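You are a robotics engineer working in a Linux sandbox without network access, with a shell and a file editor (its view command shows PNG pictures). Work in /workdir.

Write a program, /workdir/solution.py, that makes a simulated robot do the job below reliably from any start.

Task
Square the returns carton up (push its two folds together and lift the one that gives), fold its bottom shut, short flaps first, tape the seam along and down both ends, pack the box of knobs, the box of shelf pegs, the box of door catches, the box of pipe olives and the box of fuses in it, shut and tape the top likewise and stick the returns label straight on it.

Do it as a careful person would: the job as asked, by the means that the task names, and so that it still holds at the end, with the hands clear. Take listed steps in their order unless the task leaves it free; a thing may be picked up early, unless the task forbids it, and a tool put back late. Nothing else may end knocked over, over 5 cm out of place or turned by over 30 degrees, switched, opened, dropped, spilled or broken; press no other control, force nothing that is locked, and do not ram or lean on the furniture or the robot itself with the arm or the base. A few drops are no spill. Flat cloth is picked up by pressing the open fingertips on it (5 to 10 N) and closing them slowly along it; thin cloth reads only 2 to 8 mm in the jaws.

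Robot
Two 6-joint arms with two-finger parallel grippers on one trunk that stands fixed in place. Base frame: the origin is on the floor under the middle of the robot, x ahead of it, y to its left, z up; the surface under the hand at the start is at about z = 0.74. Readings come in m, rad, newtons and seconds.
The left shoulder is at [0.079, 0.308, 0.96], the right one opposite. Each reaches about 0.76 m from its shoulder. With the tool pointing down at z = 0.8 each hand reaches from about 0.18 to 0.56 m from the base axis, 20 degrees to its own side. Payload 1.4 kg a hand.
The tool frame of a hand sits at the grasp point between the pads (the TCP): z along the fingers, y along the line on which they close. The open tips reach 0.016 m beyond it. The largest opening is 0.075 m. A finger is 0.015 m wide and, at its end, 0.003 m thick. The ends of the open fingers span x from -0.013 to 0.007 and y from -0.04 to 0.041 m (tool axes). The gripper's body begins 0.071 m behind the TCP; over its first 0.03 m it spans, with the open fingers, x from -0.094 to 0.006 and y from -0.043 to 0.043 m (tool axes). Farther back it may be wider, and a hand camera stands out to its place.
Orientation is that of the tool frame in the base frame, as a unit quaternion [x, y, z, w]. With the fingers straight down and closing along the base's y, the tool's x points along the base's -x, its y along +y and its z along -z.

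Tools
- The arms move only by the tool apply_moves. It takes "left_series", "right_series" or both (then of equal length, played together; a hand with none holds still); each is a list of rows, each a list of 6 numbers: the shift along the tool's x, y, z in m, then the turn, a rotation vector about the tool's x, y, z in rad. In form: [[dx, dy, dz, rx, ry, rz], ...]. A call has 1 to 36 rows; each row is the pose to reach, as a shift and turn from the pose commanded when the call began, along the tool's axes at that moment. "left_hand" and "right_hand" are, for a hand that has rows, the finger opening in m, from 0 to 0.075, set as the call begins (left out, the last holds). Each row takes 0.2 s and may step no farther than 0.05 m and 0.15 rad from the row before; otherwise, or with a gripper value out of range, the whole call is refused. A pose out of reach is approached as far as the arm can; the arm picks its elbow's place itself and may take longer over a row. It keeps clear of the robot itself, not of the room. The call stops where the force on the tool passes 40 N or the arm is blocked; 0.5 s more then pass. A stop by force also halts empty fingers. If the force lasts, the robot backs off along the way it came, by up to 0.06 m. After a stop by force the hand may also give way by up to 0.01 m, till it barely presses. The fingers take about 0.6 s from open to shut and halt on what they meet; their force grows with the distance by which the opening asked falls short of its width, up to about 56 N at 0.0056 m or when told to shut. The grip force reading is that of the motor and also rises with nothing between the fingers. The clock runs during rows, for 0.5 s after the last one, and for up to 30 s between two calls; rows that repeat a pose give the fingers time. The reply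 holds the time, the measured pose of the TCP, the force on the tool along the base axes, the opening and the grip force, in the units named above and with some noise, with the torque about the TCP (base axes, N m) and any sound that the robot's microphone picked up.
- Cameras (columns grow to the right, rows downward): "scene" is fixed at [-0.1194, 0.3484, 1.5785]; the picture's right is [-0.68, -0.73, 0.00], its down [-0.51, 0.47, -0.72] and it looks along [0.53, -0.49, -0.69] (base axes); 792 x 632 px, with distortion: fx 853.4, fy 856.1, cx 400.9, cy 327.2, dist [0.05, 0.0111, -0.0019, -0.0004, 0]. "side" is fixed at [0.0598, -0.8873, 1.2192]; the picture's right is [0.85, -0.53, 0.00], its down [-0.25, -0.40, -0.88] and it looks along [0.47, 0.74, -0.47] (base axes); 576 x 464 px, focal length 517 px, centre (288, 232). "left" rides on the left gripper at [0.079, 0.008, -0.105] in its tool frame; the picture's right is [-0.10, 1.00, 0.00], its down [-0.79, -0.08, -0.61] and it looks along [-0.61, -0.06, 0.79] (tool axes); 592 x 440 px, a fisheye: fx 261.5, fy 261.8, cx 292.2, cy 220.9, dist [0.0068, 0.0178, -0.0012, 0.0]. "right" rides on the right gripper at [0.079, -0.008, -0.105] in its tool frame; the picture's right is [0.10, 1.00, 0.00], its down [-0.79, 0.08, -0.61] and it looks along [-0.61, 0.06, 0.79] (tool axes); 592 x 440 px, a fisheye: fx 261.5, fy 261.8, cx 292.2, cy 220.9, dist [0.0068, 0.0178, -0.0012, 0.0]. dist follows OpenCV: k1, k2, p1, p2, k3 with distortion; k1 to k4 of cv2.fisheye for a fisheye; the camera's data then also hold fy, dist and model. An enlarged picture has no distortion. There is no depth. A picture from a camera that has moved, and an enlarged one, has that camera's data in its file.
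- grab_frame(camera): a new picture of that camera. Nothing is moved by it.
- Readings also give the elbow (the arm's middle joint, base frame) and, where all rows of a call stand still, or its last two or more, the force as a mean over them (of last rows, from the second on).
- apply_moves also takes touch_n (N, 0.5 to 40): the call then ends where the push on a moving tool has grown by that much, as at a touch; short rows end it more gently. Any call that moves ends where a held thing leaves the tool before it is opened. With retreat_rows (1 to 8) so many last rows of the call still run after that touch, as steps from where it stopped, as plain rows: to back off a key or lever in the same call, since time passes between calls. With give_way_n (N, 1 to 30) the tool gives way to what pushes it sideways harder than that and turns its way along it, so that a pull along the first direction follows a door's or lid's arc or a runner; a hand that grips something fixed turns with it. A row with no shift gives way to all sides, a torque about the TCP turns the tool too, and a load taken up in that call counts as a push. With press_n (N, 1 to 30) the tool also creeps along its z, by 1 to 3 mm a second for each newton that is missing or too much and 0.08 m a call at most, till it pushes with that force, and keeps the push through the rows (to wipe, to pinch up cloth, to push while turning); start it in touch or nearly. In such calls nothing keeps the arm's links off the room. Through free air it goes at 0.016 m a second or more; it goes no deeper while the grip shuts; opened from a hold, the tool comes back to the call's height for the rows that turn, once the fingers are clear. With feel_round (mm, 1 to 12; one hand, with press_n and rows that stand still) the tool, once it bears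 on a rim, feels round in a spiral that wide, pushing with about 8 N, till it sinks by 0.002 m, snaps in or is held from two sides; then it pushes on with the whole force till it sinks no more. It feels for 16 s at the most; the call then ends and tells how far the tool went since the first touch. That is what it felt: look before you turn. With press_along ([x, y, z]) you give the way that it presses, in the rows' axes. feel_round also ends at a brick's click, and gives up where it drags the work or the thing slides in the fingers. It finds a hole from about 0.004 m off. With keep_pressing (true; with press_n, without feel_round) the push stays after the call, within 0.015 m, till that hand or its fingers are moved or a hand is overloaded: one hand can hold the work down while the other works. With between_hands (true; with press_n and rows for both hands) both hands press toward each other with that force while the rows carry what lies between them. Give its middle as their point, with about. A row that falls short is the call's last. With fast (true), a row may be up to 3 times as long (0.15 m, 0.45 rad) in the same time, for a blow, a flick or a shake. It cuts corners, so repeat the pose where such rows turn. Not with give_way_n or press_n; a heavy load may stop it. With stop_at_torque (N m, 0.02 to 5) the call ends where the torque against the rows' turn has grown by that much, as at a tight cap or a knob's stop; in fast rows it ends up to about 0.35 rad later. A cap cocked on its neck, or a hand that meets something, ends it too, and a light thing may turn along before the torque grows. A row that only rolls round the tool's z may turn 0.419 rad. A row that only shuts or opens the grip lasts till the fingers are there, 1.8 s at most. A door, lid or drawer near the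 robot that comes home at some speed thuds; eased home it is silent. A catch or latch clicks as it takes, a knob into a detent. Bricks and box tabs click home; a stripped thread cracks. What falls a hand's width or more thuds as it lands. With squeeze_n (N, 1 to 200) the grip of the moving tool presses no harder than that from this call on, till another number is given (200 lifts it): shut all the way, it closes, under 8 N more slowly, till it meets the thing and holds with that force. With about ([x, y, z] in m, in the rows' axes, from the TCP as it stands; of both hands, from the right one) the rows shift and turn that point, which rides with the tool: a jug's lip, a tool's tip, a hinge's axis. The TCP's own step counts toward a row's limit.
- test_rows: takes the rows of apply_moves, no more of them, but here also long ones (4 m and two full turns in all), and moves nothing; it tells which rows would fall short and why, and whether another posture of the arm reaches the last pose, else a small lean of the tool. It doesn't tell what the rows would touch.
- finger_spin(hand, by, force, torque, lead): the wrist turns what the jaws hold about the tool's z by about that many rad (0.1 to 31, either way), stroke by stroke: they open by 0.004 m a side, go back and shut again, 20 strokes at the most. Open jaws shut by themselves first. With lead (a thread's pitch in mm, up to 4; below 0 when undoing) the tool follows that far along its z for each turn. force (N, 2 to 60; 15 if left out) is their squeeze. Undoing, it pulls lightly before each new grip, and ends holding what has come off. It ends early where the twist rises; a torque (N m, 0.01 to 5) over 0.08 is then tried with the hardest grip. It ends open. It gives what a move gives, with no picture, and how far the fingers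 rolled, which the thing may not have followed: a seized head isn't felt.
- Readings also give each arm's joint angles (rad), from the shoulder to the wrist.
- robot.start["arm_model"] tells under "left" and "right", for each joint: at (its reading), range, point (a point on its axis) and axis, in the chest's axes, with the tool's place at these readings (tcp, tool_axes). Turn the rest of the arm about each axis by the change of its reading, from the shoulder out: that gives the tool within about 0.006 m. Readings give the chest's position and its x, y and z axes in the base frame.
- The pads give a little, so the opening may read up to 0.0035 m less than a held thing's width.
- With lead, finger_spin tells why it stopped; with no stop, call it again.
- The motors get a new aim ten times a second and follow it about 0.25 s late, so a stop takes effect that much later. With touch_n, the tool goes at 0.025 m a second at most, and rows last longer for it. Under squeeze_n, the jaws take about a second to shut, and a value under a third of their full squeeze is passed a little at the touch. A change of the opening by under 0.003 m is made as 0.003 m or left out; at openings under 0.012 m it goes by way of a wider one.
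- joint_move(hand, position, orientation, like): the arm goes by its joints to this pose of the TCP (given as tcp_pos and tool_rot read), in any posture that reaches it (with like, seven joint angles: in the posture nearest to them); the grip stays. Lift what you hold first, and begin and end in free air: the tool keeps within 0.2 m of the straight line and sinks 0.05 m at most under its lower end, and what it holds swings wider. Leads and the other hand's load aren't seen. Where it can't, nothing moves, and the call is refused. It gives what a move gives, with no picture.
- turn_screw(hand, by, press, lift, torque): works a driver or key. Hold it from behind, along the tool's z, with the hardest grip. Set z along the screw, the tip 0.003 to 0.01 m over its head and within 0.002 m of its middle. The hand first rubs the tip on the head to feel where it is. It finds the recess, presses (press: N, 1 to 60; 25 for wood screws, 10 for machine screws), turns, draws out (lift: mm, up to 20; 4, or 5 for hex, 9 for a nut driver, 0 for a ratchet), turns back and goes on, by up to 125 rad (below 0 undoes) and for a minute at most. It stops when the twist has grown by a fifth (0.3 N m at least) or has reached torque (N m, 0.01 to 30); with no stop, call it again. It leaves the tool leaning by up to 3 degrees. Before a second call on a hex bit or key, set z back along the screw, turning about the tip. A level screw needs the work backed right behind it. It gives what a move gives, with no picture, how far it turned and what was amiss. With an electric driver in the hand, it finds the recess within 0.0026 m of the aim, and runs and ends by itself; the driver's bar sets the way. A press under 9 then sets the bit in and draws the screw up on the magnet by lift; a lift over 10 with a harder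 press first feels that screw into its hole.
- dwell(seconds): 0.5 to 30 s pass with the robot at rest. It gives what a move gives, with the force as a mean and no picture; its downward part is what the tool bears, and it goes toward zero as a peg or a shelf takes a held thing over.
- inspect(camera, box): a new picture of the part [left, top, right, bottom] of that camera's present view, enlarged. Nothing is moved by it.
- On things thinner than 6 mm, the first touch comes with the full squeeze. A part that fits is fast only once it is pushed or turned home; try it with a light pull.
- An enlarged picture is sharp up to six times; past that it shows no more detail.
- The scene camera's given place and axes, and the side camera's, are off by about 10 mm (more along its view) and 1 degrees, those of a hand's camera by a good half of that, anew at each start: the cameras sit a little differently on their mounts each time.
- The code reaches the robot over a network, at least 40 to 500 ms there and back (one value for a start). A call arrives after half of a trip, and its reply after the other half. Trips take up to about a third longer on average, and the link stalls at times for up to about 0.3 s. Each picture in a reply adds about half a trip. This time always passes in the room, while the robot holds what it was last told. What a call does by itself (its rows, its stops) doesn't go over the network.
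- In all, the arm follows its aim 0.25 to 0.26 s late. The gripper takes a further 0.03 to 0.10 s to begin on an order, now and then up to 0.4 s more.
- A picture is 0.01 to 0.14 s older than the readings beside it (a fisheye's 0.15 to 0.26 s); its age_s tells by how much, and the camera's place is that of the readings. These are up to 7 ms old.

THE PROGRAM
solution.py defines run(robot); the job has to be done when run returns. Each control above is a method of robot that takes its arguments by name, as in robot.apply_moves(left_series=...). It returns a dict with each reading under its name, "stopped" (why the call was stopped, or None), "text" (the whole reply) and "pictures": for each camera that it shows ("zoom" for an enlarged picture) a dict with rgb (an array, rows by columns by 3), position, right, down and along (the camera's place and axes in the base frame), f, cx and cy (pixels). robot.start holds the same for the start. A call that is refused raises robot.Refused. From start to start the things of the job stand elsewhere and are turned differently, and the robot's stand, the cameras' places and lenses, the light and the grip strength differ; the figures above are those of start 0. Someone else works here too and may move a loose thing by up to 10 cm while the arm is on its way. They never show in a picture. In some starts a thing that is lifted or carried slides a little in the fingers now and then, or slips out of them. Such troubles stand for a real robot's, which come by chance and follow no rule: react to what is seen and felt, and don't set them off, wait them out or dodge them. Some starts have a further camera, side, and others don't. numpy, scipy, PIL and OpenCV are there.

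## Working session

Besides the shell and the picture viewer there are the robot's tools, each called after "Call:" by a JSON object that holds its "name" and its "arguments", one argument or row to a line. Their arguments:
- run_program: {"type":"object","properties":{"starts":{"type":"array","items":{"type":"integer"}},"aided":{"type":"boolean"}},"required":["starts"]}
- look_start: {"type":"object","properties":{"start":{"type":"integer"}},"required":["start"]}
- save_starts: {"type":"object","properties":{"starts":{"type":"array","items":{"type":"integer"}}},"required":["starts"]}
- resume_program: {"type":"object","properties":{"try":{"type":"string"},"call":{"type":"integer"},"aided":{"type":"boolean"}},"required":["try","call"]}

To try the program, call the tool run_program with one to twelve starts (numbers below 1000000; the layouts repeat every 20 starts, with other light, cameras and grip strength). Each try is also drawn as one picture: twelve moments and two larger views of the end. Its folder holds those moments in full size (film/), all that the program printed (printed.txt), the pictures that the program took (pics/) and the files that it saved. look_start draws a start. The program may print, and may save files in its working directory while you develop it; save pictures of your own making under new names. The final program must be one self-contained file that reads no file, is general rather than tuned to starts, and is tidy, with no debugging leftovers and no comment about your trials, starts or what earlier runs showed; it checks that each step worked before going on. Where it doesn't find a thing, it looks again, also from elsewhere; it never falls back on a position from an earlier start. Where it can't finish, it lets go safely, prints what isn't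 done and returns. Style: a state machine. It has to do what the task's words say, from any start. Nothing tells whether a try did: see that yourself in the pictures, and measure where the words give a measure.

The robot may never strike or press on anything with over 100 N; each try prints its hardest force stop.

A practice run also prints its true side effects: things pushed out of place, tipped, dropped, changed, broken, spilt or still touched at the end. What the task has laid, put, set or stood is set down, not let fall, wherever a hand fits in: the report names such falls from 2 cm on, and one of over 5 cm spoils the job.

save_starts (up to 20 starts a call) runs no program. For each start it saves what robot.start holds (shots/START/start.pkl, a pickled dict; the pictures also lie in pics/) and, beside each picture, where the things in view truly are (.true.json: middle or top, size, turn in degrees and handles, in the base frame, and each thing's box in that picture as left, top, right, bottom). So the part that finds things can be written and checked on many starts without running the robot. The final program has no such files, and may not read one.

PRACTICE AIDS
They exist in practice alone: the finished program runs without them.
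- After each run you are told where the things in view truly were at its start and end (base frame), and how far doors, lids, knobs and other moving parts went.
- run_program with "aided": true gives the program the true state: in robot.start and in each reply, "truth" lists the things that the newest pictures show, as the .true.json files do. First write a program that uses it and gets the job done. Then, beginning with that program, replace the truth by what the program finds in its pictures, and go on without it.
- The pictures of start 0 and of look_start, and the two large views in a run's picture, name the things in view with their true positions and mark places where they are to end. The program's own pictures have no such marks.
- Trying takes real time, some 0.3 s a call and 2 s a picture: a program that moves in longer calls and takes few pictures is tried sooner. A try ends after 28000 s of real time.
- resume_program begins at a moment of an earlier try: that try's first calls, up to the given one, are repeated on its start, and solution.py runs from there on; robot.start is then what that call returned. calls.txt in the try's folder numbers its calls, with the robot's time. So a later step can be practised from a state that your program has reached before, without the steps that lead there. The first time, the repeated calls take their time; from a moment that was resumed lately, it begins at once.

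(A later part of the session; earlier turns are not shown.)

```bash
cd /workdir && cat src/g_bench.py src/h_survey.py src/z_dev.py
```

```text
# ----------------------------------------------------------------------------
# What all steps share: looking, making way, picking up and putting down.
# ----------------------------------------------------------------------------
class Moved(Trouble):
    """A thing is not where it was when the step was planned."""


def best(score, why, least=0.0):
    """The index of the best of some choices, if that is good enough."""
    k = int(np.argmax(score))
    note(f"  plan {why}: {score[k]:.4f} ({int((score > least).sum())} of {len(score)})")  # DEV
    if score[k] < least:
        raise Trouble(f"the arms can't {why}")
    return k


def hovering(T, by=0.06):
    """A tool drawn off its work, half up and half back."""
    return shifted(T, times(by, unit(Z - axis(T, 2))))


def gazes(target, distances):
    """Tool poses from which a hand's camera has a point in plain sight, beside the fingers."""
    azimuth, height, roll, far = choices(rad(np.arange(0, 360, 20)), rad([28, 42, 56, 70, 84]),
                                         rad(np.arange(0, 360, 30)), distances)
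    ray = aimed(azimuth, math.pi / 2 - height, roll)
    return pose(target - times(far, ray[..., 2]), ray @ rot(X, rad(-22))) @ inv(HAND_CAMERA)


class Bench(Motion):
    """The robot at its bench, and what it knows of the things there."""

    def __init__(self, robot):
        super().__init__(robot)
        self.things = {}
        self.holding = {}

    @property
    def carton(self):
        return self.eyes.carton

    def enter(self, name, thing):
        """Notes where a thing lies."""
        self.things[name] = thing
        self.room[name] = thing.bounds()

    def screens(self, *but):
        """What may hide a thing from a camera."""
        return self.blocks((*FIXTURES, "card", "unseen", *but))

    def swept(self, hand, poses, width=0.0):
        """The balls of an arm in all of some poses."""
        middles, radii = self.arms[hand].balls(self.arms[hand].linkage.inverse(poses.reshape(-1, 4, 4))[0], width)
        return middles.reshape(-1, 3), np.tile(radii, len(middles))

    def vantage(self, hand, target, other, distances=(0.3, 0.38, 0.46), worth=None):
        """A pose near the present one from which to look at a point, clear of the other arm's balls."""
        arm = self.arms[hand]
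        poses = gazes(target, distances)
        room = self.rate(hand, poses, arm.width, held=arm.held, other=other)
        Q = arm.linkage.inverse(poses[:, 0])[0]
        score = 60 * np.minimum(room, 0.03) - 0.5 * joint_distance(Q, arm.joints) + 0.8 * axis(poses[:, 0], 2) @ -Z
        if worth:
            score[room > 0.01] += worth(Q[room > 0.01], poses[room > 0.01, 0])
        return poses[best(np.where(room > 0.01, score + 100, -1), "get a view"), 0]

    def approach(self, hand, poses, width=None, margin=0.025):
        """Takes a hand to the first of some poses, and the other arm out of the way of all of them."""
        idle = self.arms[OTHER[hand]]
        swept = self.swept(hand, poses, max(self.arms[hand].width, width or 0))
        goals = {hand: poses.reshape(-1, 4, 4)[0]}
        if off_balls(*idle.balls(), *swept) < 0.04 or gaps_of(idle.balls(), self.blocks(FIXTURES)) < 0.02:
            goals = {idle.hand: self.vantage(idle.hand, origin(self.carton.T), (swept[0], swept[1] + 0.02)), **goals}
        self.travel(goals, None if width is None else {hand: width}, margin)

    def face(self, hand, point, normal, least):
        """Takes a hand's camera in front of a surface, near enough to its normal (a cosine) if it can."""
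        self.travel({hand: self.vantage(hand, point, self.arms[OTHER[hand]].balls(), (0.22, 0.28, 0.36), lambda Q, T: (
            10 * np.minimum(unit(origin(T @ HAND_CAMERA) - point) @ normal, least)))})

    def stand_back(self, hands=HANDS):
        """Takes hands to where they see the carton."""
        target, goals = origin(self.carton.T), {}
        for hand in hands:
            other = OTHER[hand]
            balls = self.swept(other, goals[other], OPEN) if other in goals else self.arms[other].balls()
            side = 1 if hand == "left" else -1
            goals[hand] = self.vantage(hand, target, balls, worth=lambda Q, T: 3 * np.minimum(
                side * (origin(T)[:, 1] - target[1]), 0.2))
        self.travel(goals)

    def views(self, P, hands=HANDS):
        """New views of some points, from the fixed cameras and from the hands that face them."""
        views = [self.eyes.take(name, P) for name in self.eyes.fixed]
        for arm in map(self.arms.get, hands):
            rays = unit(at(inv(arm.linkage.camera(arm.joints)), P))
            if np.mean((rays[:, 2] > 0.55) & (rays[:, 1] < 0.3)) > 0.15:
                views.append(self.eyes.take(arm.hand))
        return views

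    def watch(self, hands=HANDS, shapes=None):
        """Looks at the carton. Where it isn't as expected, searches for it, also in other shapes."""
        views, others = self.views(corners(self.carton.blocks()), hands), self.screens("carton")
        fit = self.eyes.fit(views, others)
        self.show("watch", views, fit)  # DEV
        if fit.share < 0.55:
            views = [self.eyes.take(name) for name in self.eyes.fixed] + [view for view in views if view.camera in HANDS]
            fit = self.seek(views, others, shapes or [self.carton], fit)
        fit = self.unfold(views, others, fit)
        if fit.share < 0.5 or fit.count < 40:
            raise Trouble("the carton isn't seen")
        self.eyes.believe(fit)
        self.views_seen = views

    def seek(self, views, others, shapes, fit):
        """The best fit of the carton in any of some shapes, anywhere near."""
        loose = carton_doubt(0.01, 0.06, 0.05, dict.fromkeys(range(4), 0.15), height=0.003)
        known = self.eyes.carton, self.eyes.cov.copy()
        for shape in shapes:
            for guess in search(views[-3:], shape, 0.14, rad(np.arange(-36, 37, 4)), 3):
                self.eyes.expect(guess, loose)
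                trial = self.eyes.fit(views, others, starts=(16, 4))
                if trial.evidence > fit.evidence + 10:
                    fit, known = trial, (guess, self.eyes.cov.copy())
        self.eyes.carton, self.eyes.cov = known
        self.show("seek", views, fit)  # DEV
        return fit

    def unfold(self, views, others, fit):
        """A better fit, where one of the upper flaps stands otherwise than it was thought to."""
        met, carton = np.concatenate(fit.met), fit.thing
        for side in range(4):
            own = met[fit.part == 3 * side + 1]
            if len(own) < 6 or np.mean(own > 0.3) > 0.45:
                continue
            angles = rad(np.arange(-20, 116, 4))
            scores = [sum(evidence(Outline(view, carton.folded([side], angle), others).met(1.5)) for view in views)
                      for angle in angles]
            carton = carton.folded([side], angles[int(np.argmax(scores))])
        if max(abs(angle - fit.thing.flaps[key]) for key, angle in carton.flaps.items()) < rad(6):
            return fit
        known = self.eyes.carton, self.eyes.cov.copy()
        self.eyes.expect(carton, carton_doubt(0.004, 0.03, 0.03, dict.fromkeys(range(4), 0.06), height=0.002))
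        trial = self.eyes.fit(views, others, starts=(8, 1))
        self.show("unfold", views, trial)  # DEV
        if trial.evidence > fit.evidence + 5:
            return trial
        self.eyes.carton, self.eyes.cov = known
        return fit

    def confirm_carton(self, hands=HANDS):
        """Looks at the carton once more before touching it."""
        before = self.carton.T
        self.eyes.loosen(carton_doubt(0.003, 0.015, 0.005))
        self.watch(hands)
        distance, angle = gap(before, self.carton.T)
        if distance > 0.02 or angle > 0.15:
            raise Moved("the carton has moved")

    def find(self, name):
        """Searches the table for a thing, from one place after another."""
        thing = self.things[name]
        middle = at(thing.T, thing.heart)
        self.room.pop(name, None)
        for reach, offset in ((0.15, None), (0.2, NOWHERE), (0.7, 0.15 * Y), (0.7, -0.15 * Y)):
            if offset is not None:
                hand = "left" if middle[1] + offset[1] > -0.1 else "right"
                self.travel({hand: self.vantage(hand, middle + offset, self.arms[OTHER[hand]].balls())})
            views = [self.eyes.take(camera) for camera in (*self.eyes.fixed, *HANDS)]
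            spans = [np.clip(middle[i] + vec(-reach, reach), *limits) for i, limits in enumerate(self.table)]
            found = self.eyes.locate(thing, views, *spans, self.screens())
            self.show("find " + name, views, self.eyes.last)  # DEV
            if found:
                return self.enter(name, found)
        self.room[name] = thing.bounds()
        raise Trouble(f"the {name} can't be found")

    def confirm(self, name, hand):
        """Looks at a thing from close by, before it is touched or after it has been put down."""
        thing = self.things[name]
        views = self.views(corners(thing.bounds()), [hand])
        fit = self.eyes.refine(thing, views, doubt(0.005, 0.1), self.screens(name), starts=(30, 4, 1))
        self.show("confirm " + name, views, fit)  # DEV
        if fit.share > 0.38 and fit.count >= 12:
            self.enter(name, fit.thing.placed(level(fit.thing.T, origin(thing.T)[2])))
        else:
            self.find(name)
        distance, angle = gap(thing.T, self.things[name].T)
        return distance < 0.02 and angle < 0.3

    def pick(self, hand, name, grip, opening, skew=0.0):
        """Takes a thing with the tool at a pose in the thing's frame; a skewed grip turns it into line."""
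        def place():
            return self.things[name].T @ pose(R=rot(Z, skew))

        self.approach(hand, chained(hovering(place() @ grip, 0.07), place() @ grip), opening)
        if not self.confirm(name, hand):
            raise Moved(f"the {name} has moved")
        thing, arm, T = self.things[name], self.arms[hand], place() @ grip
        self.move({hand: chained(hovering(T, 0.045), T)})
        self.settle(hand)
        self.grip({hand: 0}, squeeze_n=thing.squeeze)
        width = abs(axis(grip, 1) @ (thing.size * (1, 1, 0)))
        if abs(arm.width - width) > 0.008:
            raise Trouble(f"the {hand} hand has missed the {name}")
        balls = thing.balls()
        arm.take(thing.weight, at(inv(grip), thing.middle), np.column_stack([at(inv(grip), balls[:, :3]), balls[:, 3]]))
        self.holding[hand] = name, grip, arm.width
        del self.room[name]
        self.move({hand: hovering(T, 0.05)})
        self.check_hold(hand)

    def check_hold(self, hand):
        name, _, width = self.holding[hand]
        if self.arms[hand].width < width - 0.008:
            raise Slipped(f"the {name} has left the {hand} hand")

    def release(self, hand, place, opening):
        """Opens the hand where the thing that it holds has come to rest."""
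        name = self.holding.pop(hand)[0]
        self.arms[hand].let_go()
        self.grip({hand: opening})
        self.enter(name, self.things[name].placed(place))

    def put(self, hand, place, opening):
        """Sets what a hand holds on the table."""
        name, grip, _ = self.holding[hand]
        T = place @ grip
        self.approach(hand, chained(hovering(T, 0.05), T), margin=0.018)
        self.check_hold(hand)
        self.move({hand: chained(raised(T, 0.02), raised(T, 0.008))})
        self.move({hand: raised(T, -0.003)}, speed=0.04)
        self.release(hand, place, opening)
        self.move({hand: chained(hovering(T, 0.03), hovering(T, 0.07))}, speed=0.15, hold=1)
        self.confirm(name, hand)

    def free_places(self, thing, places, margin, but=(), also=()):
        """At which of some places a thing stands on the table, with a margin to everything else."""
        P = at(places[:, None], spread(thing.placed(pose()).bounds()))
        foot = P[:, -25:]
        on = np.all([(foot[..., i] > low + 0.005) & (foot[..., i] < high - 0.005) for i, (low, high) in enumerate(self.table)], (0, 2))
        on[on] = off_blocks(P[on], [*self.blocks((*FIXTURES, *but)), *also]).min(1) > margin
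        return on


# ----------------------------------------------------------------------------
# The survey: the flat carton shows the arms' errors, then everything else is found.
# ----------------------------------------------------------------------------
GUN, LABEL = "tape gun", "label"
WORK_AREA = (0.1, 0.9), (-0.9, 0.45)


def step_in(profile, places, low, high):
    """Where, between two bounds, a profile rises most."""
    rise = np.correlate(np.pad(profile, 8, "edge"), np.sign(np.arange(-8, 9)), "valid")
    return float(places[np.argmax(np.where((places > low) & (places < high), rise, -np.inf))])


class Surveying(Bench):
    def survey(self):
        self.room = {**FIXTURES, "unseen": [block(pose((0.7, 0, TABLE)), 1.1, 3, 0.2), block(pose((0.9, 0, 1)), 0.56, 3, 0.6)]}
        for arm in self.arms.values():
            arm.linkage = AS_READ[arm.hand]
        self.find_flat_carton()
        views = self.calibrate()
        views += self.overview(vec(0.45, 0.14, TABLE), vec(0.48, -0.58, TABLE))
        views += [self.eyes.take(name) for name in self.eyes.fixed]
        for view in views[-len(self.eyes.fixed):]:
            if not self.learn_from(view) and view.camera == "scene" and len(Outline(view, self.carton).uv) > 60:
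                raise Moved("the carton has moved")
        self.eyes.pin()
        del self.room["unseen"]
        self.find_table([self.eyes.aligned(view) for view in views])
        self.find_things(views)

    def find_flat_carton(self):
        for attempt in range(2):
            view = self.eyes.take("scene")
            fits = []
            for guess in search([view], flat_carton(0.45, -0.25, -SHUT), 0.26, rad(np.arange(-49, 50, 3.5))):
                self.eyes.expect(guess, carton_doubt(0.03, 0.04, 0.003, dict.fromkeys(range(4), 0.01)))
                fits.append((self.eyes.fit([view], starts=(24, 4, 1)), guess))
            fit, guess = max(fits, key=lambda pair: pair[0].evidence)
            self.show("flat", [view], fit)  # DEV
            if fit.share > 0.65 and fit.count > 50:
                return self.eyes.believe(fit)
            self.travel({hand: pose((0.2, 0.55 * side, 1.0), aimed(side, 0.3)) for hand, side in zip(HANDS, (1, -1))})
        raise Trouble("the carton isn't seen")

    def learn_from(self, view):
        fit = self.eyes.fit([view], starts=(100, 10, 1))
        self.show("learn", [view], fit)  # DEV
        good = fit.count > 45 and fit.share > 0.62
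        if good:
            self.eyes.believe(fit)
        return good

    def calibrate(self):
        """Looks at the carton from the postures that tell most of the arms' errors."""
        views, learnt = [], dict.fromkeys(HANDS, 0)
        for turn in range(9):
            goals = {}
            for hand in HANDS[::1 if turn % 2 else -1]:
                side = 1 if hand == "left" else -1
                target = origin(self.carton.T) + 0.05 * side * Y
                other = self.swept(OTHER[hand], goals[OTHER[hand]], OPEN) if goals else None
                goals[hand] = self.vantage(hand, target, other, (0.27, 0.35, 0.43), lambda Q, T: (
                    (0.5 if turn else 0.05) * self.eyes.gains(hand, Q)
                    + 20 * np.minimum(side * (origin(T)[:, 1] - target[1]) - 0.02, 0)))
            self.travel(goals)
            self.robot.dwell(seconds=0.5)
            for hand in HANDS:
                views.append(self.eyes.take(hand))
                learnt[hand] += self.learn_from(views[-1])
            if min(learnt.values()) >= 5:
                return views
        raise Trouble("the hands' cameras don't make out the carton")

    def overview(self, *targets):
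        """A view of a point from each hand."""
        left = self.vantage("left", targets[0], None, (0.34, 0.42), lambda Q, T: 3 * axis(T, 2) @ -Z)
        right = self.vantage("right", targets[1], self.swept("left", left, OPEN), (0.34, 0.42), lambda Q, T: 3 * axis(T, 2) @ -Z)
        self.travel({"left": left, "right": right})
        views = [self.eyes.take(hand) for hand in HANDS]
        for view in views:
            self.learn_from(view)
        return views

    def find_table(self, views):
        """Finds the table's front edge and its ends, and the card that stands on it."""
        P = ground(*WORK_AREA, TABLE, 0.005)
        xs, ys = P[:, 0, 0], P[0, :, 1]
        wood = mosaic(views, P, WOOD)[0]
        middle = origin(self.carton.T)
        front = step_in(wood[:, np.abs(ys - middle[1]) < 0.45].mean(1), xs, 0, middle[0] - 0.02)
        across = wood[(xs > front + 0.02) & (xs < front + 0.35)].mean(0)
        self.table = (front, 0.9), (step_in(across, ys, -1, middle[1] - 0.35), step_in(-across, ys, middle[1] + 0.35, 1))
        parts, count = ndimage.label((mosaic(views, P, WHITE)[0] > 0.55) & (P[..., 0] > middle[0] + 0.1)
                                     & (np.abs(P[..., 1] - middle[1]) < 0.4))
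        card = parts == 1 + np.argmax(np.bincount(parts.ravel(), minlength=2)[1:])
        wide = np.flatnonzero(card.sum(0) > 2)
        if len(wide) > 20:
            x, y = xs[card[:, wide].argmax(0)], ys[wide]
            half = len(y) // 3
            slope = np.median((x[half:] - x[:-half]) / (y[half:] - y[:-half]))
            y = y[np.abs(x - slope * y - np.median(x - slope * y)) < 0.02][[0, -1]].mean(), np.median(x - slope * y)
            foot = lying(y[1] + slope * y[0], y[0], TABLE, -math.atan(slope))
            self.room["card"] = [block(foot @ pose(R=rot(Y, rad(12))) @ pose((0.1, 0, 0.16)), 0.2, 0.46, 0.36)]
            note("card", origin(foot).round(3), deg(-math.atan(slope)).round())  # DEV
        note("table", np.round(self.table, 3).tolist())  # DEV

    def find_things(self, views):
        middle = origin(self.carton.T)
        (front, back), (right, left) = self.table
        wanted = [(GUN, Gun(), (right, middle[1] - 0.1))] + [(name, Box(name), (middle[1], left)) for name in BOXES]
        for name, thing, across in wanted + [(LABEL, Label(), (middle[1] + 0.1, left))]:
            found = self.eyes.locate(thing, views, (front, back), across, self.blocks((*FIXTURES, "carton")))
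            self.show("locate " + name, views, self.eyes.last)  # DEV
            if found:
                self.enter(name, found)
            else:
                self.things[name] = thing.placed(shifted(thing.T, vec(middle[0], np.mean(across), 0)))
        for name in [name for name in self.things if name not in self.room]:
            self.find(name)
        self.gun_home = self.things[GUN].T

    def enter(self, name, thing):
        if name == LABEL and axis(thing.T, 0)[0] < 0:
            thing = thing.placed(thing.T @ pose(R=rot(Z, math.pi)))
        super().enter(name, thing)


# ---- development only -------------------------------------------------------
np.set_printoptions(suppress=True, linewidth=200)
def dev_start():
    m = re.search(r"start(\d+)", os.getcwd()); return int(m.group(1)) if m else -1
def plain(o):
    if isinstance(o, enum.Enum): return ("@enum", o.name)
    if isinstance(o, dict): return ("@dict", [(plain(k), plain(v)) for k, v in o.items()])
    if isinstance(o, (list, tuple)): return ("@list" if isinstance(o, list) else "@tuple", [plain(v) for v in o])
    if globals().get(type(o).__name__) is type(o) and type(o).__name__ != "Rotation":
        return ("@obj", type(o).__name__, {k: plain(v) for k, v in o.__dict__.items() if k not in ("robot", "motion", "tone", "rgb", "views_seen", "reply", "last", "truth") and not (k == "arms" and isinstance(o, Eyes))})
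    return o
def unplain(o):
    if not isinstance(o, tuple): return o
    if o[0] == "@enum": return State[o[1]]
    if o[0] == "@dict": return {unplain(k): unplain(v) for k, v in o[1]}
    if o[0] == "@obj":
        x = object.__new__(globals()[o[1]]); x.__dict__.update({k: unplain(v) for k, v in o[2].items()}); return x
    return (list if o[0] == "@list" else tuple)(unplain(v) for v in o[1])
def dev_truth(self):
    T = getattr(self.eyes, "truth", {})
    c = T.get("returns carton")
    if not c: return ""
    return f" TRUE {c['centre']} yaw {c['yaw']} tilt {c['tilt']} " + " ".join("".join(w[0] for w in n.split()[2:]) + f"={t['now']:.0f}" for n, t in T.items() if "now" in t and "carton" in n and abs(t["now"]) > 3)
def show(self, label, views, fit):
    if fit is None: return note(f"  see {label}: nothing")
    t = fit.thing
    s = f"  see {label} [{self.calls()}] {'+'.join(v.camera[:2] for v in views)} share {fit.share:.2f} n {fit.count} " + "/".join(f"{(m > 0.3).mean():.2f}" if len(m) else "-" for m in fit.met)
    if isinstance(t, Carton):
        s += f" p {origin(t.T).round(3)} wall {origin(t.wall(3)).round(3)} yaw {deg(yaw_of(axis(t.T, 0))):.1f} up {axis(t.T, 2)[2]:.2f} corner {deg(t.corner):.0f} flaps {[round(deg(t.flaps[1, k])) for k in range(4)]}" + ("" if label in ("learn", "flat") else dev_truth(self))
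    else:
        s += f" p {at(t.T, GUN_MIDDLE if isinstance(t, Gun) else NOWHERE).round(3)} yaw {deg(yaw_of(axis(t.T, 0))):.1f}"
        for n, k in getattr(self.eyes, "truth", {}).items():
            if n.split()[-1] in label.split() and "carton" not in n: s += f" TRUE {k.get('centre')} {k.get('yaw')} {k.get('tilt')}"
    note(s)
    os.makedirs("see", exist_ok=True)
    name = f"see/{self.calls():04d}_{len(os.listdir('see')):03d}_{label.split(' shown')[0].replace(' ', '_')}"
    shown = [v for v in views if True][-4:] if len(views) != len(fit.cameras) else views
    ims = []
    for v in views[:16]:
        match = [T for T in fit.cameras if gap(T, v.T)[0] < 0.06 and gap(T, v.T)[1] < 0.25]
        if not match: continue
        T0, v.T = v.T, min(match, key=lambda T: gap(T, v.T)[0] + gap(T, v.T)[1])
        im = v.rgb.copy(); O = Outline(v, t, self.screens("carton") if isinstance(t, Carton) else (), spacing=6)
        for p, k in zip(O.uv, O.met()): cv2.circle(im, tuple((p * 16).astype(int)), 18, (0, 255, 0) if k > 0.3 else (255, 0, 255), -1, cv2.LINE_AA, 4)
        v.T = T0
        ims.append(cv2.resize(im, (528, 420), interpolation=cv2.INTER_AREA))
    if ims: cv2.imwrite(name + ".jpg", np.hstack(ims[:4])[:, :, ::-1])
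    if len(views) <= 4:
        with open(name + ".pkl", "wb") as f:
            pickle.dump({"job": plain(self), "views": plain(views), "fit": plain(t), "images": [cv2.imencode(".jpg", v.rgb, [cv2.IMWRITE_JPEG_QUALITY, 97, cv2.IMWRITE_JPEG_SAMPLING_FACTOR, cv2.IMWRITE_JPEG_SAMPLING_FACTOR_444])[1] for v in views]}, f)
def checkpoint(self):
    t = getattr(self, "reply", self.robot.start)["time_s"]
    note(f"=== {self.state.name} call {self.calls()} t={t:.1f} real {time.time() - T_REAL:.0f}")
    with open(f"cp_{self.calls():04d}_{self.state.name}.pkl", "wb") as f: pickle.dump({"t": t, "call": self.calls(), "job": plain(self)}, f)
    return self.state.name in STOP
Job.show, Job.checkpoint = show, checkpoint
T_REAL = time.time()
def revive(data, robot):
    job = unplain(data); job.robot = robot; job.eyes.motion, job.eyes.arms = job, job.arms
    return job
def run(robot):
    import traceback
    robot.no_side = dev_start() // 20 % 2 == 1 and NO_SIDE
    job = None
    if robot.start["time_s"] > 0:
        for f in sorted(glob.glob(f"/workdir/runs/*_start{dev_start()}/cp_*.pkl"))[::-1]:
            d = pickle.load(open(f, "rb"))
            if abs(d["t"] - robot.start["time_s"]) < 0.051:
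                job = revive(d["job"], robot); job.base = d["call"]; job.tries = dict.fromkeys(State, 0); note("resumed", f); break
        assert job, "no checkpoint"
    else: job = Job(robot)
    try: (EXPERIMENT or Job.run)(job)
    except Exception: note("!!! CRASH", traceback.format_exc()); raise
STOP, NO_SIDE, EXPERIMENT = (), True, None
```

```bash
cd /workdir && cat src/i_boxes.py src/m_job.py src/l_label.py
```

```text
# ----------------------------------------------------------------------------
# The small boxes: out of the way first, into the carton later.
# ----------------------------------------------------------------------------
ANY_LEAN, UPRIGHT = rad([0, 15, 28, 40, 50]), rad([0, 6, 12])
BITE = 0.018

# Three boxes go side by side and two on top of them, all in the middle of the carton, where the short
# flaps don't reach. For each: its place across the carton, the box under it, and the hand's lean off the wall.
STOWAGE = {"knobs": (0.051, None, rad(12)), "shelf pegs": (-0.003, None, 0.0), "door catches": (-0.054, None, rad(-13)),
           "pipe olives": (0.044, "knobs", rad(7)), "fuses": (-0.046, "door catches", rad(-8))}


def box_grips(box, leans, lengthwise=False, skews=(0,)):
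    """Tool poses in a box's frame, the skews that they are taken with, and the opening for them."""
    yaw, lean, roll, skew = choices(vec(0, math.pi) + lengthwise * SHUT, leans, (0, math.pi), skews)
    keep = ((lean > 0) | (roll == 0))[:, 0]
    grips = pose(vec(0, 0, box.size[2] / 2 - BITE + TIP[2] * np.cos(lean)), aimed(yaw, lean, roll))
    return grips[keep], skew[keep], min(OPEN, box.size[1 - lengthwise] + 0.024)


def lean_of(T):
    return np.arccos(np.clip(-T[..., 2, 2], -1, 1))


class Boxing(Surveying):
    def rate_grips(self, hand, name, poses, opening, but=(), solid=()):
        """How well a hand can come down on a box in each of some poses."""
        return self.rate(hand, chained(hovering(poses, 0.06), poses), opening, ("table", name, *but), solid,
                         touched=self.room["table"])

    def ways_to_pick(self, hand, name, leans, plain=False):
        """The best few ways for a hand to take a box, as (score, grip, opening, skew)."""
        box, ways = self.things[name], []
        for lengthwise in (False, True)[:1 if plain or box.size[0] > 0.066 else 2]:
            grips, skews, opening = box_grips(box, leans, lengthwise, rad([0, -18, 18]))
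            room = self.rate_grips(hand, name, box.T @ pose(R=rot(Z, skews)) @ grips, opening)
            score = np.minimum(room, 0.012) - 0.003 * (lean_of(grips) + 3 * np.abs(skews) + lengthwise)[:, 0]
            ways += [(score[k], grips[k, 0], opening, skews[k, 0]) for k in np.flatnonzero(room > 0.001)]
        return sorted(ways, key=lambda way: -way[0])

    def reach_of(self, hand, name, places, leans, **room):
        """How well a hand could take a box from each of some places."""
        grips, _, opening = box_grips(self.things[name], leans)
        poses = (places[:, None, None] @ grips).reshape(-1, 1, 4, 4)
        return self.rate_grips(hand, name, poses, opening, **room).reshape(len(places), -1).max(1)

    def spots(self, name, margin, **room):
        """Free places on the table for a box."""
        box, ((front, _), (_, left)) = self.things[name], self.table
        x, y, yaw = choices(np.arange(front + 0.03, 0.62, 0.02), np.arange(-0.12, left, 0.02), rad(np.arange(0, 180, 30)))
        places = lying(x, y, origin(box.T)[2], yaw)[:, 0]
        return places[self.free_places(box, places, margin, **room)]

    def plan_shuttle(self, name, places, worth):
        """The best way to take a box to one of some places with one hand, as (score, hand, way, place)."""
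        order = np.argsort(-worth)[:150]
        order = order[worth[order] > 0]
        places = np.concatenate([places[order], places[order] @ pose(R=rot(Z, math.pi))])
        plans = [(-1, None, None, None)]
        for hand in HANDS * bool(len(order)):
            for way in self.ways_to_pick(hand, name, ANY_LEAN)[:8]:
                room = self.rate_grips(hand, name, (places @ way[1])[:, None], way[2])
                score = np.where(room > 0.003, way[0] + np.minimum(room, 0.015) + np.tile(worth[order], 2) + 0.1, -1)
                plans.append((score.max(), hand, way, places[np.argmax(score)]))
        return max(plans, key=lambda plan: plan[0])

    def shuttle(self, name, plan):
        _, hand, (_, grip, opening, skew), place = plan
        note(f"  shuttle {name} by {hand} lean {deg(lean_of(grip)):.0f} skew {deg(skew):.0f} to", origin(place).round(3), deg(yaw_of(axis(place, 0))).round())  # DEV
        self.pick(hand, name, grip, opening, skew)
        self.put(hand, place, opening)

    def loose_boxes(self):
        return [name for name in BOXES if name in self.room]

    def make_room(self, zone, standing, but=()):
        """Moves the boxes out of some blocks, to where they can be taken while the carton stands as given."""
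        later = {"but": ["carton"], "solid": standing.blocks()}

        def in_the_way(name):
            here = self.things[name].T[None]
            return off_blocks(spread(self.room[name]), zone).min() < 0.004 or max(
                self.reach_of(hand, name, here, ANY_LEAN, but=["carton", *BOXES], solid=later["solid"])[0] for hand in HANDS) < 0.002

        for _ in range(len(BOXES) + 2):
            waiting = [name for name in self.loose_boxes() if name not in but and in_the_way(name)]
            if not waiting:
                return
            for margin, name in [(margin, name) for margin in (0.028, 0.016) for name in waiting]:
                places = self.spots(name, margin, but=[name], also=zone)
                packer, helper = (self.reach_of(hand, name, places, leans, **later)
                                  for hand, leans in (("right", UPRIGHT[::2]), ("left", ANY_LEAN[::2])))
                worth = np.where(packer > 0.004, 0.05, 0.04) * (np.maximum(packer, helper) > 0.004)
                plan = self.plan_shuttle(name, places, worth + 0.02 * (origin(places)[:, 1] - 0.3) * (worth > 0))
                if plan[0] > 0:
                    self.shuttle(name, plan)
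                    break
            else:
                raise Trouble(f"there is no way to move the {waiting[0]} aside")

    def slot(self, name):
        """Where a box is to lie, in the carton's frame."""
        across, under, _ = STOWAGE[name]
        floor = BOARD / 2 - HINGE[0] + (BOXES[under][0][2] if under else 0)
        return pose((0, across, floor + BOXES[name][0][2] / 2))

    def load(self):
        """The blocks of the boxes that are in the carton."""
        return [block(self.carton.T @ T, *BOXES[name][0]) for name, T in self.packed.items()]

    def lowering(self, name, grip):
        """Tool poses from over the flaps down to a box's place, for the box lying either way round."""
        across, _, lean = STOWAGE[name]
        size, slot = self.things[name].size, self.slot(name)
        half, pitch = choices((0, math.pi), np.linspace(-0.21, 0.21, 8 - 1))
        sink = np.array([0, 0.55, 0.8, 1])
        lift = (size[1] * abs(math.sin(lean)) + size[0] * np.abs(np.sin(pitch))) / 2
        top = HINGE[1] + FLAP + size[2] / 2 + 0.022
        p = vec(0, np.interp(sink, (0, 0.55, 1), (0.3, 0.6, 1)) * across, top + sink * (origin(slot)[2] + lift - top))
        R = rot(X, lean * np.interp(sink, (0, 0.55, 1), (0, 0.45, 1))) @ rot(Y, pitch) @ rot(Z, half)
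        return self.carton.T @ pose(p, R) @ grip, np.abs(pitch[:, 0])

    def plan_packing(self, name, ways):
        """The best of some ways to take a box such that the right hand can set it in the carton, or None."""
        plans = []
        for way in ways:
            poses, pitch = self.lowering(name, way[1])
            room = self.rate("right", poses, self.things[name].size[1], gripped=self.carton.blocks(), but=["carton"])
            score = np.where(room > -0.008, way[0] + np.minimum(room, 0.005) - 0.03 * pitch + 0.1, -1)
            plans.append((score.max(), way, int(np.argmax(score)), room[np.argmax(score)]))
        plan = max(plans, key=lambda plan: plan[0], default=(-1,))
        note("  packing", name, round(plan[0], 4), plan[2:])  # DEV
        return plan[1:3] if plan[0] > 0 else None

    def relay(self, name):
        """Brings a box to where the right hand can take it upright, and other boxes away from there if need be."""
        for but in ([name], self.loose_boxes()):
            places = self.spots(name, 0.02, but=but)
            room = self.reach_of("right", name, places, UPRIGHT[:1], but=but)
            crowd = np.minimum(off_blocks(origin(places), self.blocks(set(self.room) - {*BOXES} | {name})), 0.09)
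            plan = self.plan_shuttle(name, places, (room > 0.004) * (np.minimum(room, 0.015) + 0.2 * crowd + 0.01))
            if plan[0] > 0:
                return self.shuttle(name, plan)
        if not (room > 0.004).any():
            raise Trouble(f"the {name} can't be brought within reach")
        spot = places[np.argmax(np.where(room > 0.004, crowd, -1))]
        self.make_room([block(spot, *self.things[name].size + 0.04)], self.carton, [name])
        raise Moved("room had to be made first")

    def pack(self, name):
        """Sets one box in its place in the carton."""
        plan = self.plan_packing(name, self.ways_to_pick("right", name, UPRIGHT, plain=True))
        if plan is None:
            self.relay(name)
            plan = self.plan_packing(name, self.ways_to_pick("right", name, UPRIGHT, plain=True))
        if plan is None:
            raise Trouble(f"the right hand can't pack the {name}")
        (_, grip, opening, skew), k = plan
        self.pick("right", name, grip, opening, skew)
        self.approach("right", self.lowering(name, grip)[0][k], margin=0.018)
        self.confirm_carton()
        self.check_hold("right")
        poses, width = self.lowering(name, grip)[0][k], self.things[name].size[1]
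        self.move({"right": chained(poses[:3], between(poses[2], poses[3], 0.6))})
        self.settle("right")
        self.move({"right": raised(poses[3], -0.003)}, speed=0.04, hold=1)
        short = origin(self.arms["right"].now)[2] - origin(poses[3])[2]
        note(f"  {name} short by {short:.4f}")  # DEV
        if short > 0.016:
            self.move({"right": poses[::-1]})
            raise Trouble(f"the {name} has met something in the carton")
        self.release("right", self.carton.T @ self.slot(name), width + 0.007)
        del self.room[name]
        self.packed[name] = self.slot(name)
        self.move({"right": chained(backed(poses[3], 0.025), poses[1::-1])})
        self.check_packed(name)

    def check_packed(self, name):
        """Looks into the carton for a box."""
        box = self.things[name].placed(self.carton.T @ self.packed.pop(name))
        hiding = [*self.carton.blocks(), *self.load()]
        self.face("right", origin(box.T), Z, 0.97)
        view = self.eyes.take("right")
        P = at(self.carton.T, ground((-0.11, 0.11), (-0.08, 0.08), origin(self.slot(name))[2] + box.size[2] / 2, 0.004))
        shown = mosaic([view], P, box.colour, hiding)[0].sum() * 0.004 ** 2 / (box.size[0] * box.size[1])
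        fit = self.eyes.refine(box, [view], doubt(0.005, 0.08, 0.003, 0.03), hiding, starts=(16, 1))
        self.show(f"packed {name} shown {shown:.2f}", [view], fit)  # DEV
        if shown < 0.1:
            self.find(name)
            raise Slipped(f"the {name} isn't in the carton")
        self.packed[name] = inv(self.carton.T) @ (fit.thing.T if fit.share > 0.4 else box.T)


# ----------------------------------------------------------------------------
# The job.
# ----------------------------------------------------------------------------
class State(enum.Enum):
    SURVEY = "find the things"
    CLEAR = "make room for the carton"
    SQUARE = "square the carton up"
    STAND = "stand it on end"
    BOTTOM_SHORT = "fold the bottom's short flaps"
    BOTTOM_LONG = "fold the bottom's long flaps"
    BOTTOM_TAPE = "tape the bottom"
    TURN = "turn the carton over"
    PACK = "pack the boxes"
    TOP_SHORT = "fold the top's short flaps"
    TOP_LONG = "fold the top's long flaps"
    TOP_TAPE = "tape the top"
    STOW = "put the tape gun back"
    LABEL = "stick the label on"
    DONE = "done"


STATES = list(State)
TRIES = 5


class Job(Labelling):
    """Each state's step returns the state to go to, or None for the next one. A step that meets trouble is
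    backed out of and tried again from what is seen then."""

    def __init__(self, robot):
        super().__init__(robot)
        self.state = State.SURVEY
        self.tries = dict.fromkeys(State, 0)
        self.packed = {}
        self.label_in_hand = None

    def steps(self):
        return {State.SURVEY: self.survey, State.CLEAR: self.clear, State.SQUARE: self.square, State.STAND: self.stand,
                State.BOTTOM_SHORT: self.fold_short, State.BOTTOM_LONG: self.fold_long, State.BOTTOM_TAPE: self.seal,
                State.TURN: self.turn, State.PACK: self.pack_next,
                State.TOP_SHORT: self.fold_short, State.TOP_LONG: self.fold_long, State.TOP_TAPE: self.seal,
                State.STOW: self.stow_gun, State.LABEL: self.label}

    def run(self):
        while self.state is not State.DONE:
            if self.checkpoint(): return  # DEV
            try:
                self.state = self.steps()[self.state]() or STATES[STATES.index(self.state) + 1]
            except (Trouble, self.robot.Refused) as trouble:
                print(f"While trying to {self.state.value}: {trouble}.")
                note("!!! TROUBLE", self.state.name, trouble)  # DEV
                self.tries[self.state] += 1
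                self.recover()
                if self.tries[self.state] >= TRIES:
                    return print("Not done:", "; ".join(state.value for state in STATES[STATES.index(self.state):-1]) + ".")
        self.checkpoint()  # DEV
        print("The carton is packed, taped and labelled.")

    def clear(self):
        self.choose_site()
        self.make_room(self.keep_out(), standing_carton(self.site))

    def seal(self):
        self.tape()
        if not self.check_tape():
            raise Trouble("the tape has gaps")

    def turn(self):
        self.turn_over()
        if not self.on_end():
            raise Trouble("the carton isn't upright")

    def pack_next(self):
        waiting = [name for name in BOXES if name not in self.packed]
        if waiting:
            self.centre()
            self.pack(waiting[0])
            return State.PACK

    def recover(self):
        """Takes the load off both hands, sets down what they hold, stands back and looks."""
        for step in (self.ease_off, self.set_down, self.look_again):
            try:
                step()
            except (Trouble, self.robot.Refused) as trouble:
                note("!!! in recovery", step.__name__, trouble)  # DEV
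                print(f"While backing off: {trouble}.")

    def ease_off(self):
        self.move({hand: arm.now for hand, arm in self.arms.items()})
        empty = [hand for hand in HANDS if hand not in self.holding and not (hand == "left" and self.label_in_hand)]
        self.grip({hand: max(self.arms[hand].width, 0.03) for hand in empty if self.arms[hand].width > 0.0009} or {"left": self.arms["left"].width})
        for hand, arm in self.arms.items():
            if gaps_of(arm.balls(), self.blocks()) < 0.02:
                ways = chained(backed(arm.now, 0.05), hovering(arm.now, 0.06), raised(arm.now, 0.06))[:, None]
                self.move({hand: ways[np.argmax(self.rate(hand, ways, arm.width, held=arm.held))]})

    def set_down(self):
        for hand, (name, grip, width) in list(self.holding.items()):
            if self.arms[hand].width < width - 0.008:
                del self.holding[hand]
                self.arms[hand].let_go()
                self.things[name] = self.things[name].placed(level(self.arms[hand].now @ inv(grip), origin(self.things[name].T)[2]))
                self.find(name)
            else:
                self.put(hand, self.things[name].T, width + 0.024)

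    def look_again(self):
        if self.state is not State.SURVEY:
            self.eyes.loosen(carton_doubt(0.008, 0.06, 0.04, dict.fromkeys(range(4), 0.1)))
            self.stand_back()
            self.watch()


def run(robot):
    Job(robot).run()


# ----------------------------------------------------------------------------
# The label. The left hand carries it by its free end, the right fingertip presses it on.
# ----------------------------------------------------------------------------
LABEL_BITE = vec(-0.04, 0, 0)


def label_grip(pitch, skew, face, droop=0.0):
    """The tool in the label's frame with the jaws above and below its free end, the whole tipped by droop."""
    R = rot(Y, droop) @ rot(Z, skew) @ axes(vec(np.cos(pitch), 0, -np.sin(pitch)), y=times(face, Z))
    return tip_at(LABEL_BITE, R)


class Labelling(Taping):
    def label_place(self, side):
        return self.carton.T @ pose(vec(0, 0.044 * side, LID + 0.001))

    def plan_label(self):
        """The left hand's grip on the label, the long flap that it goes on, and the right hand's tool axes."""
        pitch, skew, face, side = choices(rad([12, 16, 20, 25]), rad(np.arange(-30, 31, 10)), (1, -1), (1, -1))
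        taking = self.things[LABEL].T @ label_grip(pitch, skew, face)
        laying = raised(self.label_place(side) @ label_grip(pitch, skew, face, rad([-5, 15])), vec(0.08, 0.006))
        room = np.minimum(self.rate("left", chained(backed(taking, 0.045), taking, raised(taking, 0.1)), 0.03, [LABEL],
                                    touched=self.room[LABEL][1:]),
                          self.rate("left", chained(laying, backed(laying[:, 1:], 0.05)), 0.012, ["carton"], touched=self.carton.blocks()))
        cost = 0.01 * np.abs(pitch - rad(15)) + 0.012 * np.abs(skew)
        k = best(np.where(room > -0.002, np.minimum(room, 0.008) - cost[:, 0] + 0.1, -1), "carry the label")
        yaw, lean, roll = choices(rad(np.arange(-60, 140, 20)), rad(np.arange(10, 51, 10)), rad(np.arange(-180, 180, 30)))
        dabs = tip_at(at(self.label_place(side[k, 0]), vec((0.036, 0.036, -0.04), 0, (0, 0.04, 0))), aimed(yaw, lean, roll))
        room = np.minimum(*(self.rate("right", poses, 0, ["carton"], touched=self.carton.blocks(), other=other) for poses, other in (
            (dabs[:, :2], self.swept("left", laying[k, 1:], 0.012)), (dabs[:, 2:], None))))
        i = best(np.minimum(room, 0.012) - 0.006 * lean[:, 0] + 0.008, "press the label on")
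        note("  label", deg(pitch[k]), deg(skew[k]), face[k], side[k], deg(yaw[i]), deg(lean[i]), deg(roll[i]))  # DEV
        return (pitch[k, 0], skew[k, 0], face[k, 0]), side[k, 0], dabs[i, 0, :3, :3]

    def peel_label(self, style):
        def taking():
            return self.things[LABEL].T @ label_grip(*style)

        self.approach("left", chained(backed(taking(), 0.05), taking()), 0.03, margin=0.015)
        if not self.confirm(LABEL, "left"):
            raise Moved("the label's feeder has moved")
        label, T = self.things[LABEL], taking()
        self.move({"left": shifted(T, -0.03 * axis(label.T, 0))})
        self.settle("left")
        self.move({"left": T}, speed=0.05)
        self.settle("left")
        self.grip({"left": 0}, squeeze_n=30)
        self.move({"left": shifted(T, along(label.T, vec((-0.005, -0.015, -0.03, -0.04), 0, (0.02, 0.045, 0.08, 0.12))))}, speed=0.05)
        self.room[LABEL] = self.room[LABEL][1:]
        self.arms["left"].take(0.0, NOWHERE, np.array([(*at(inv(label_grip(*style)), (x, 0, -0.015)), 0.04) for x in (-0.01, 0.03)]))
        self.label_in_hand = style

    def dab(self, R, place, x):
        """Presses the right fingertip on the label at some places along it, without wiping."""
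        for T in tip_at(at(place, vec(x, 0, 0)), R):
            self.move({"right": Path(chained(raised(T, 0.015), T, T, T, raised(T, 0.015)), times(vec(0, 0, 6, 0, 0), -Z))}, speed=0.07)

    def label(self):
        self.watch()
        style, side, R = self.plan_label()
        self.peel_label(style)

        def laying(height, droop):
            return raised(self.label_place(side) @ label_grip(*style, rad(droop)), height)

        self.approach("left", chained(laying(0.08, -5), laying(0.006, 15)), margin=0.015)
        self.eyes.loosen(carton_doubt(0.003, 0.015))
        self.watch()
        place = self.label_place(side)
        self.move({"left": laying(0.06, -5)})
        self.settle("left", within=0.001)
        self.move({"left": laying(vec(0.04, 0.022, 0.006), vec(-5, 3, 15))}, speed=0.04)
        self.arms["left"].let_go()
        far = tip_at(at(place, (0.036, 0, 0)), R)
        self.travel({"right": raised(far, 0.04)}, {"right": 0}, margin=0.012)
        self.move({"right": Path(chained(far, far), times(vec(0, 6), -Z))}, speed=0.06)
        self.grip({"left": 0.012})
        self.label_in_hand = None
        away = -axis(place, 0)
        self.move({"left": shifted(laying(0.012, 10), 0.045 * away)}, speed=0.03)
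        self.move({"left": shifted(laying(0.08, 5), 0.08 * away), "right": chained(far, raised(far, 0.015))})
        self.approach("right", raised(tip_at(at(place, vec((0, -0.04), 0, 0)), R), 0.015), margin=0.01)
        self.dab(R, place, (0, -0.04))
        self.move({"right": raised(self.arms["right"].goal, 0.05)})
        self.stand_back()
        self.check_label(side)

    def check_label(self, side):
        self.eyes.loosen(carton_doubt(0.004, 0.03))
        self.watch()
        fit = self.eyes.refine(Label().placed(self.label_place(side)), self.views_seen, doubt(0.01, 0.15), starts=(40, 4, 1))
        self.show("label", self.views_seen, fit)  # DEV
        off = inv(self.label_place(side)) @ fit.thing.T
        note("  label off", origin(off).round(3), deg(yaw_of(axis(off, 0))).round(1))  # DEV
        if fit.share < 0.4:
            raise Trouble("the label isn't seen on the carton")
        if abs(yaw_of(axis(off, 0))) > rad(10):
            print("The label lies askew.")
```

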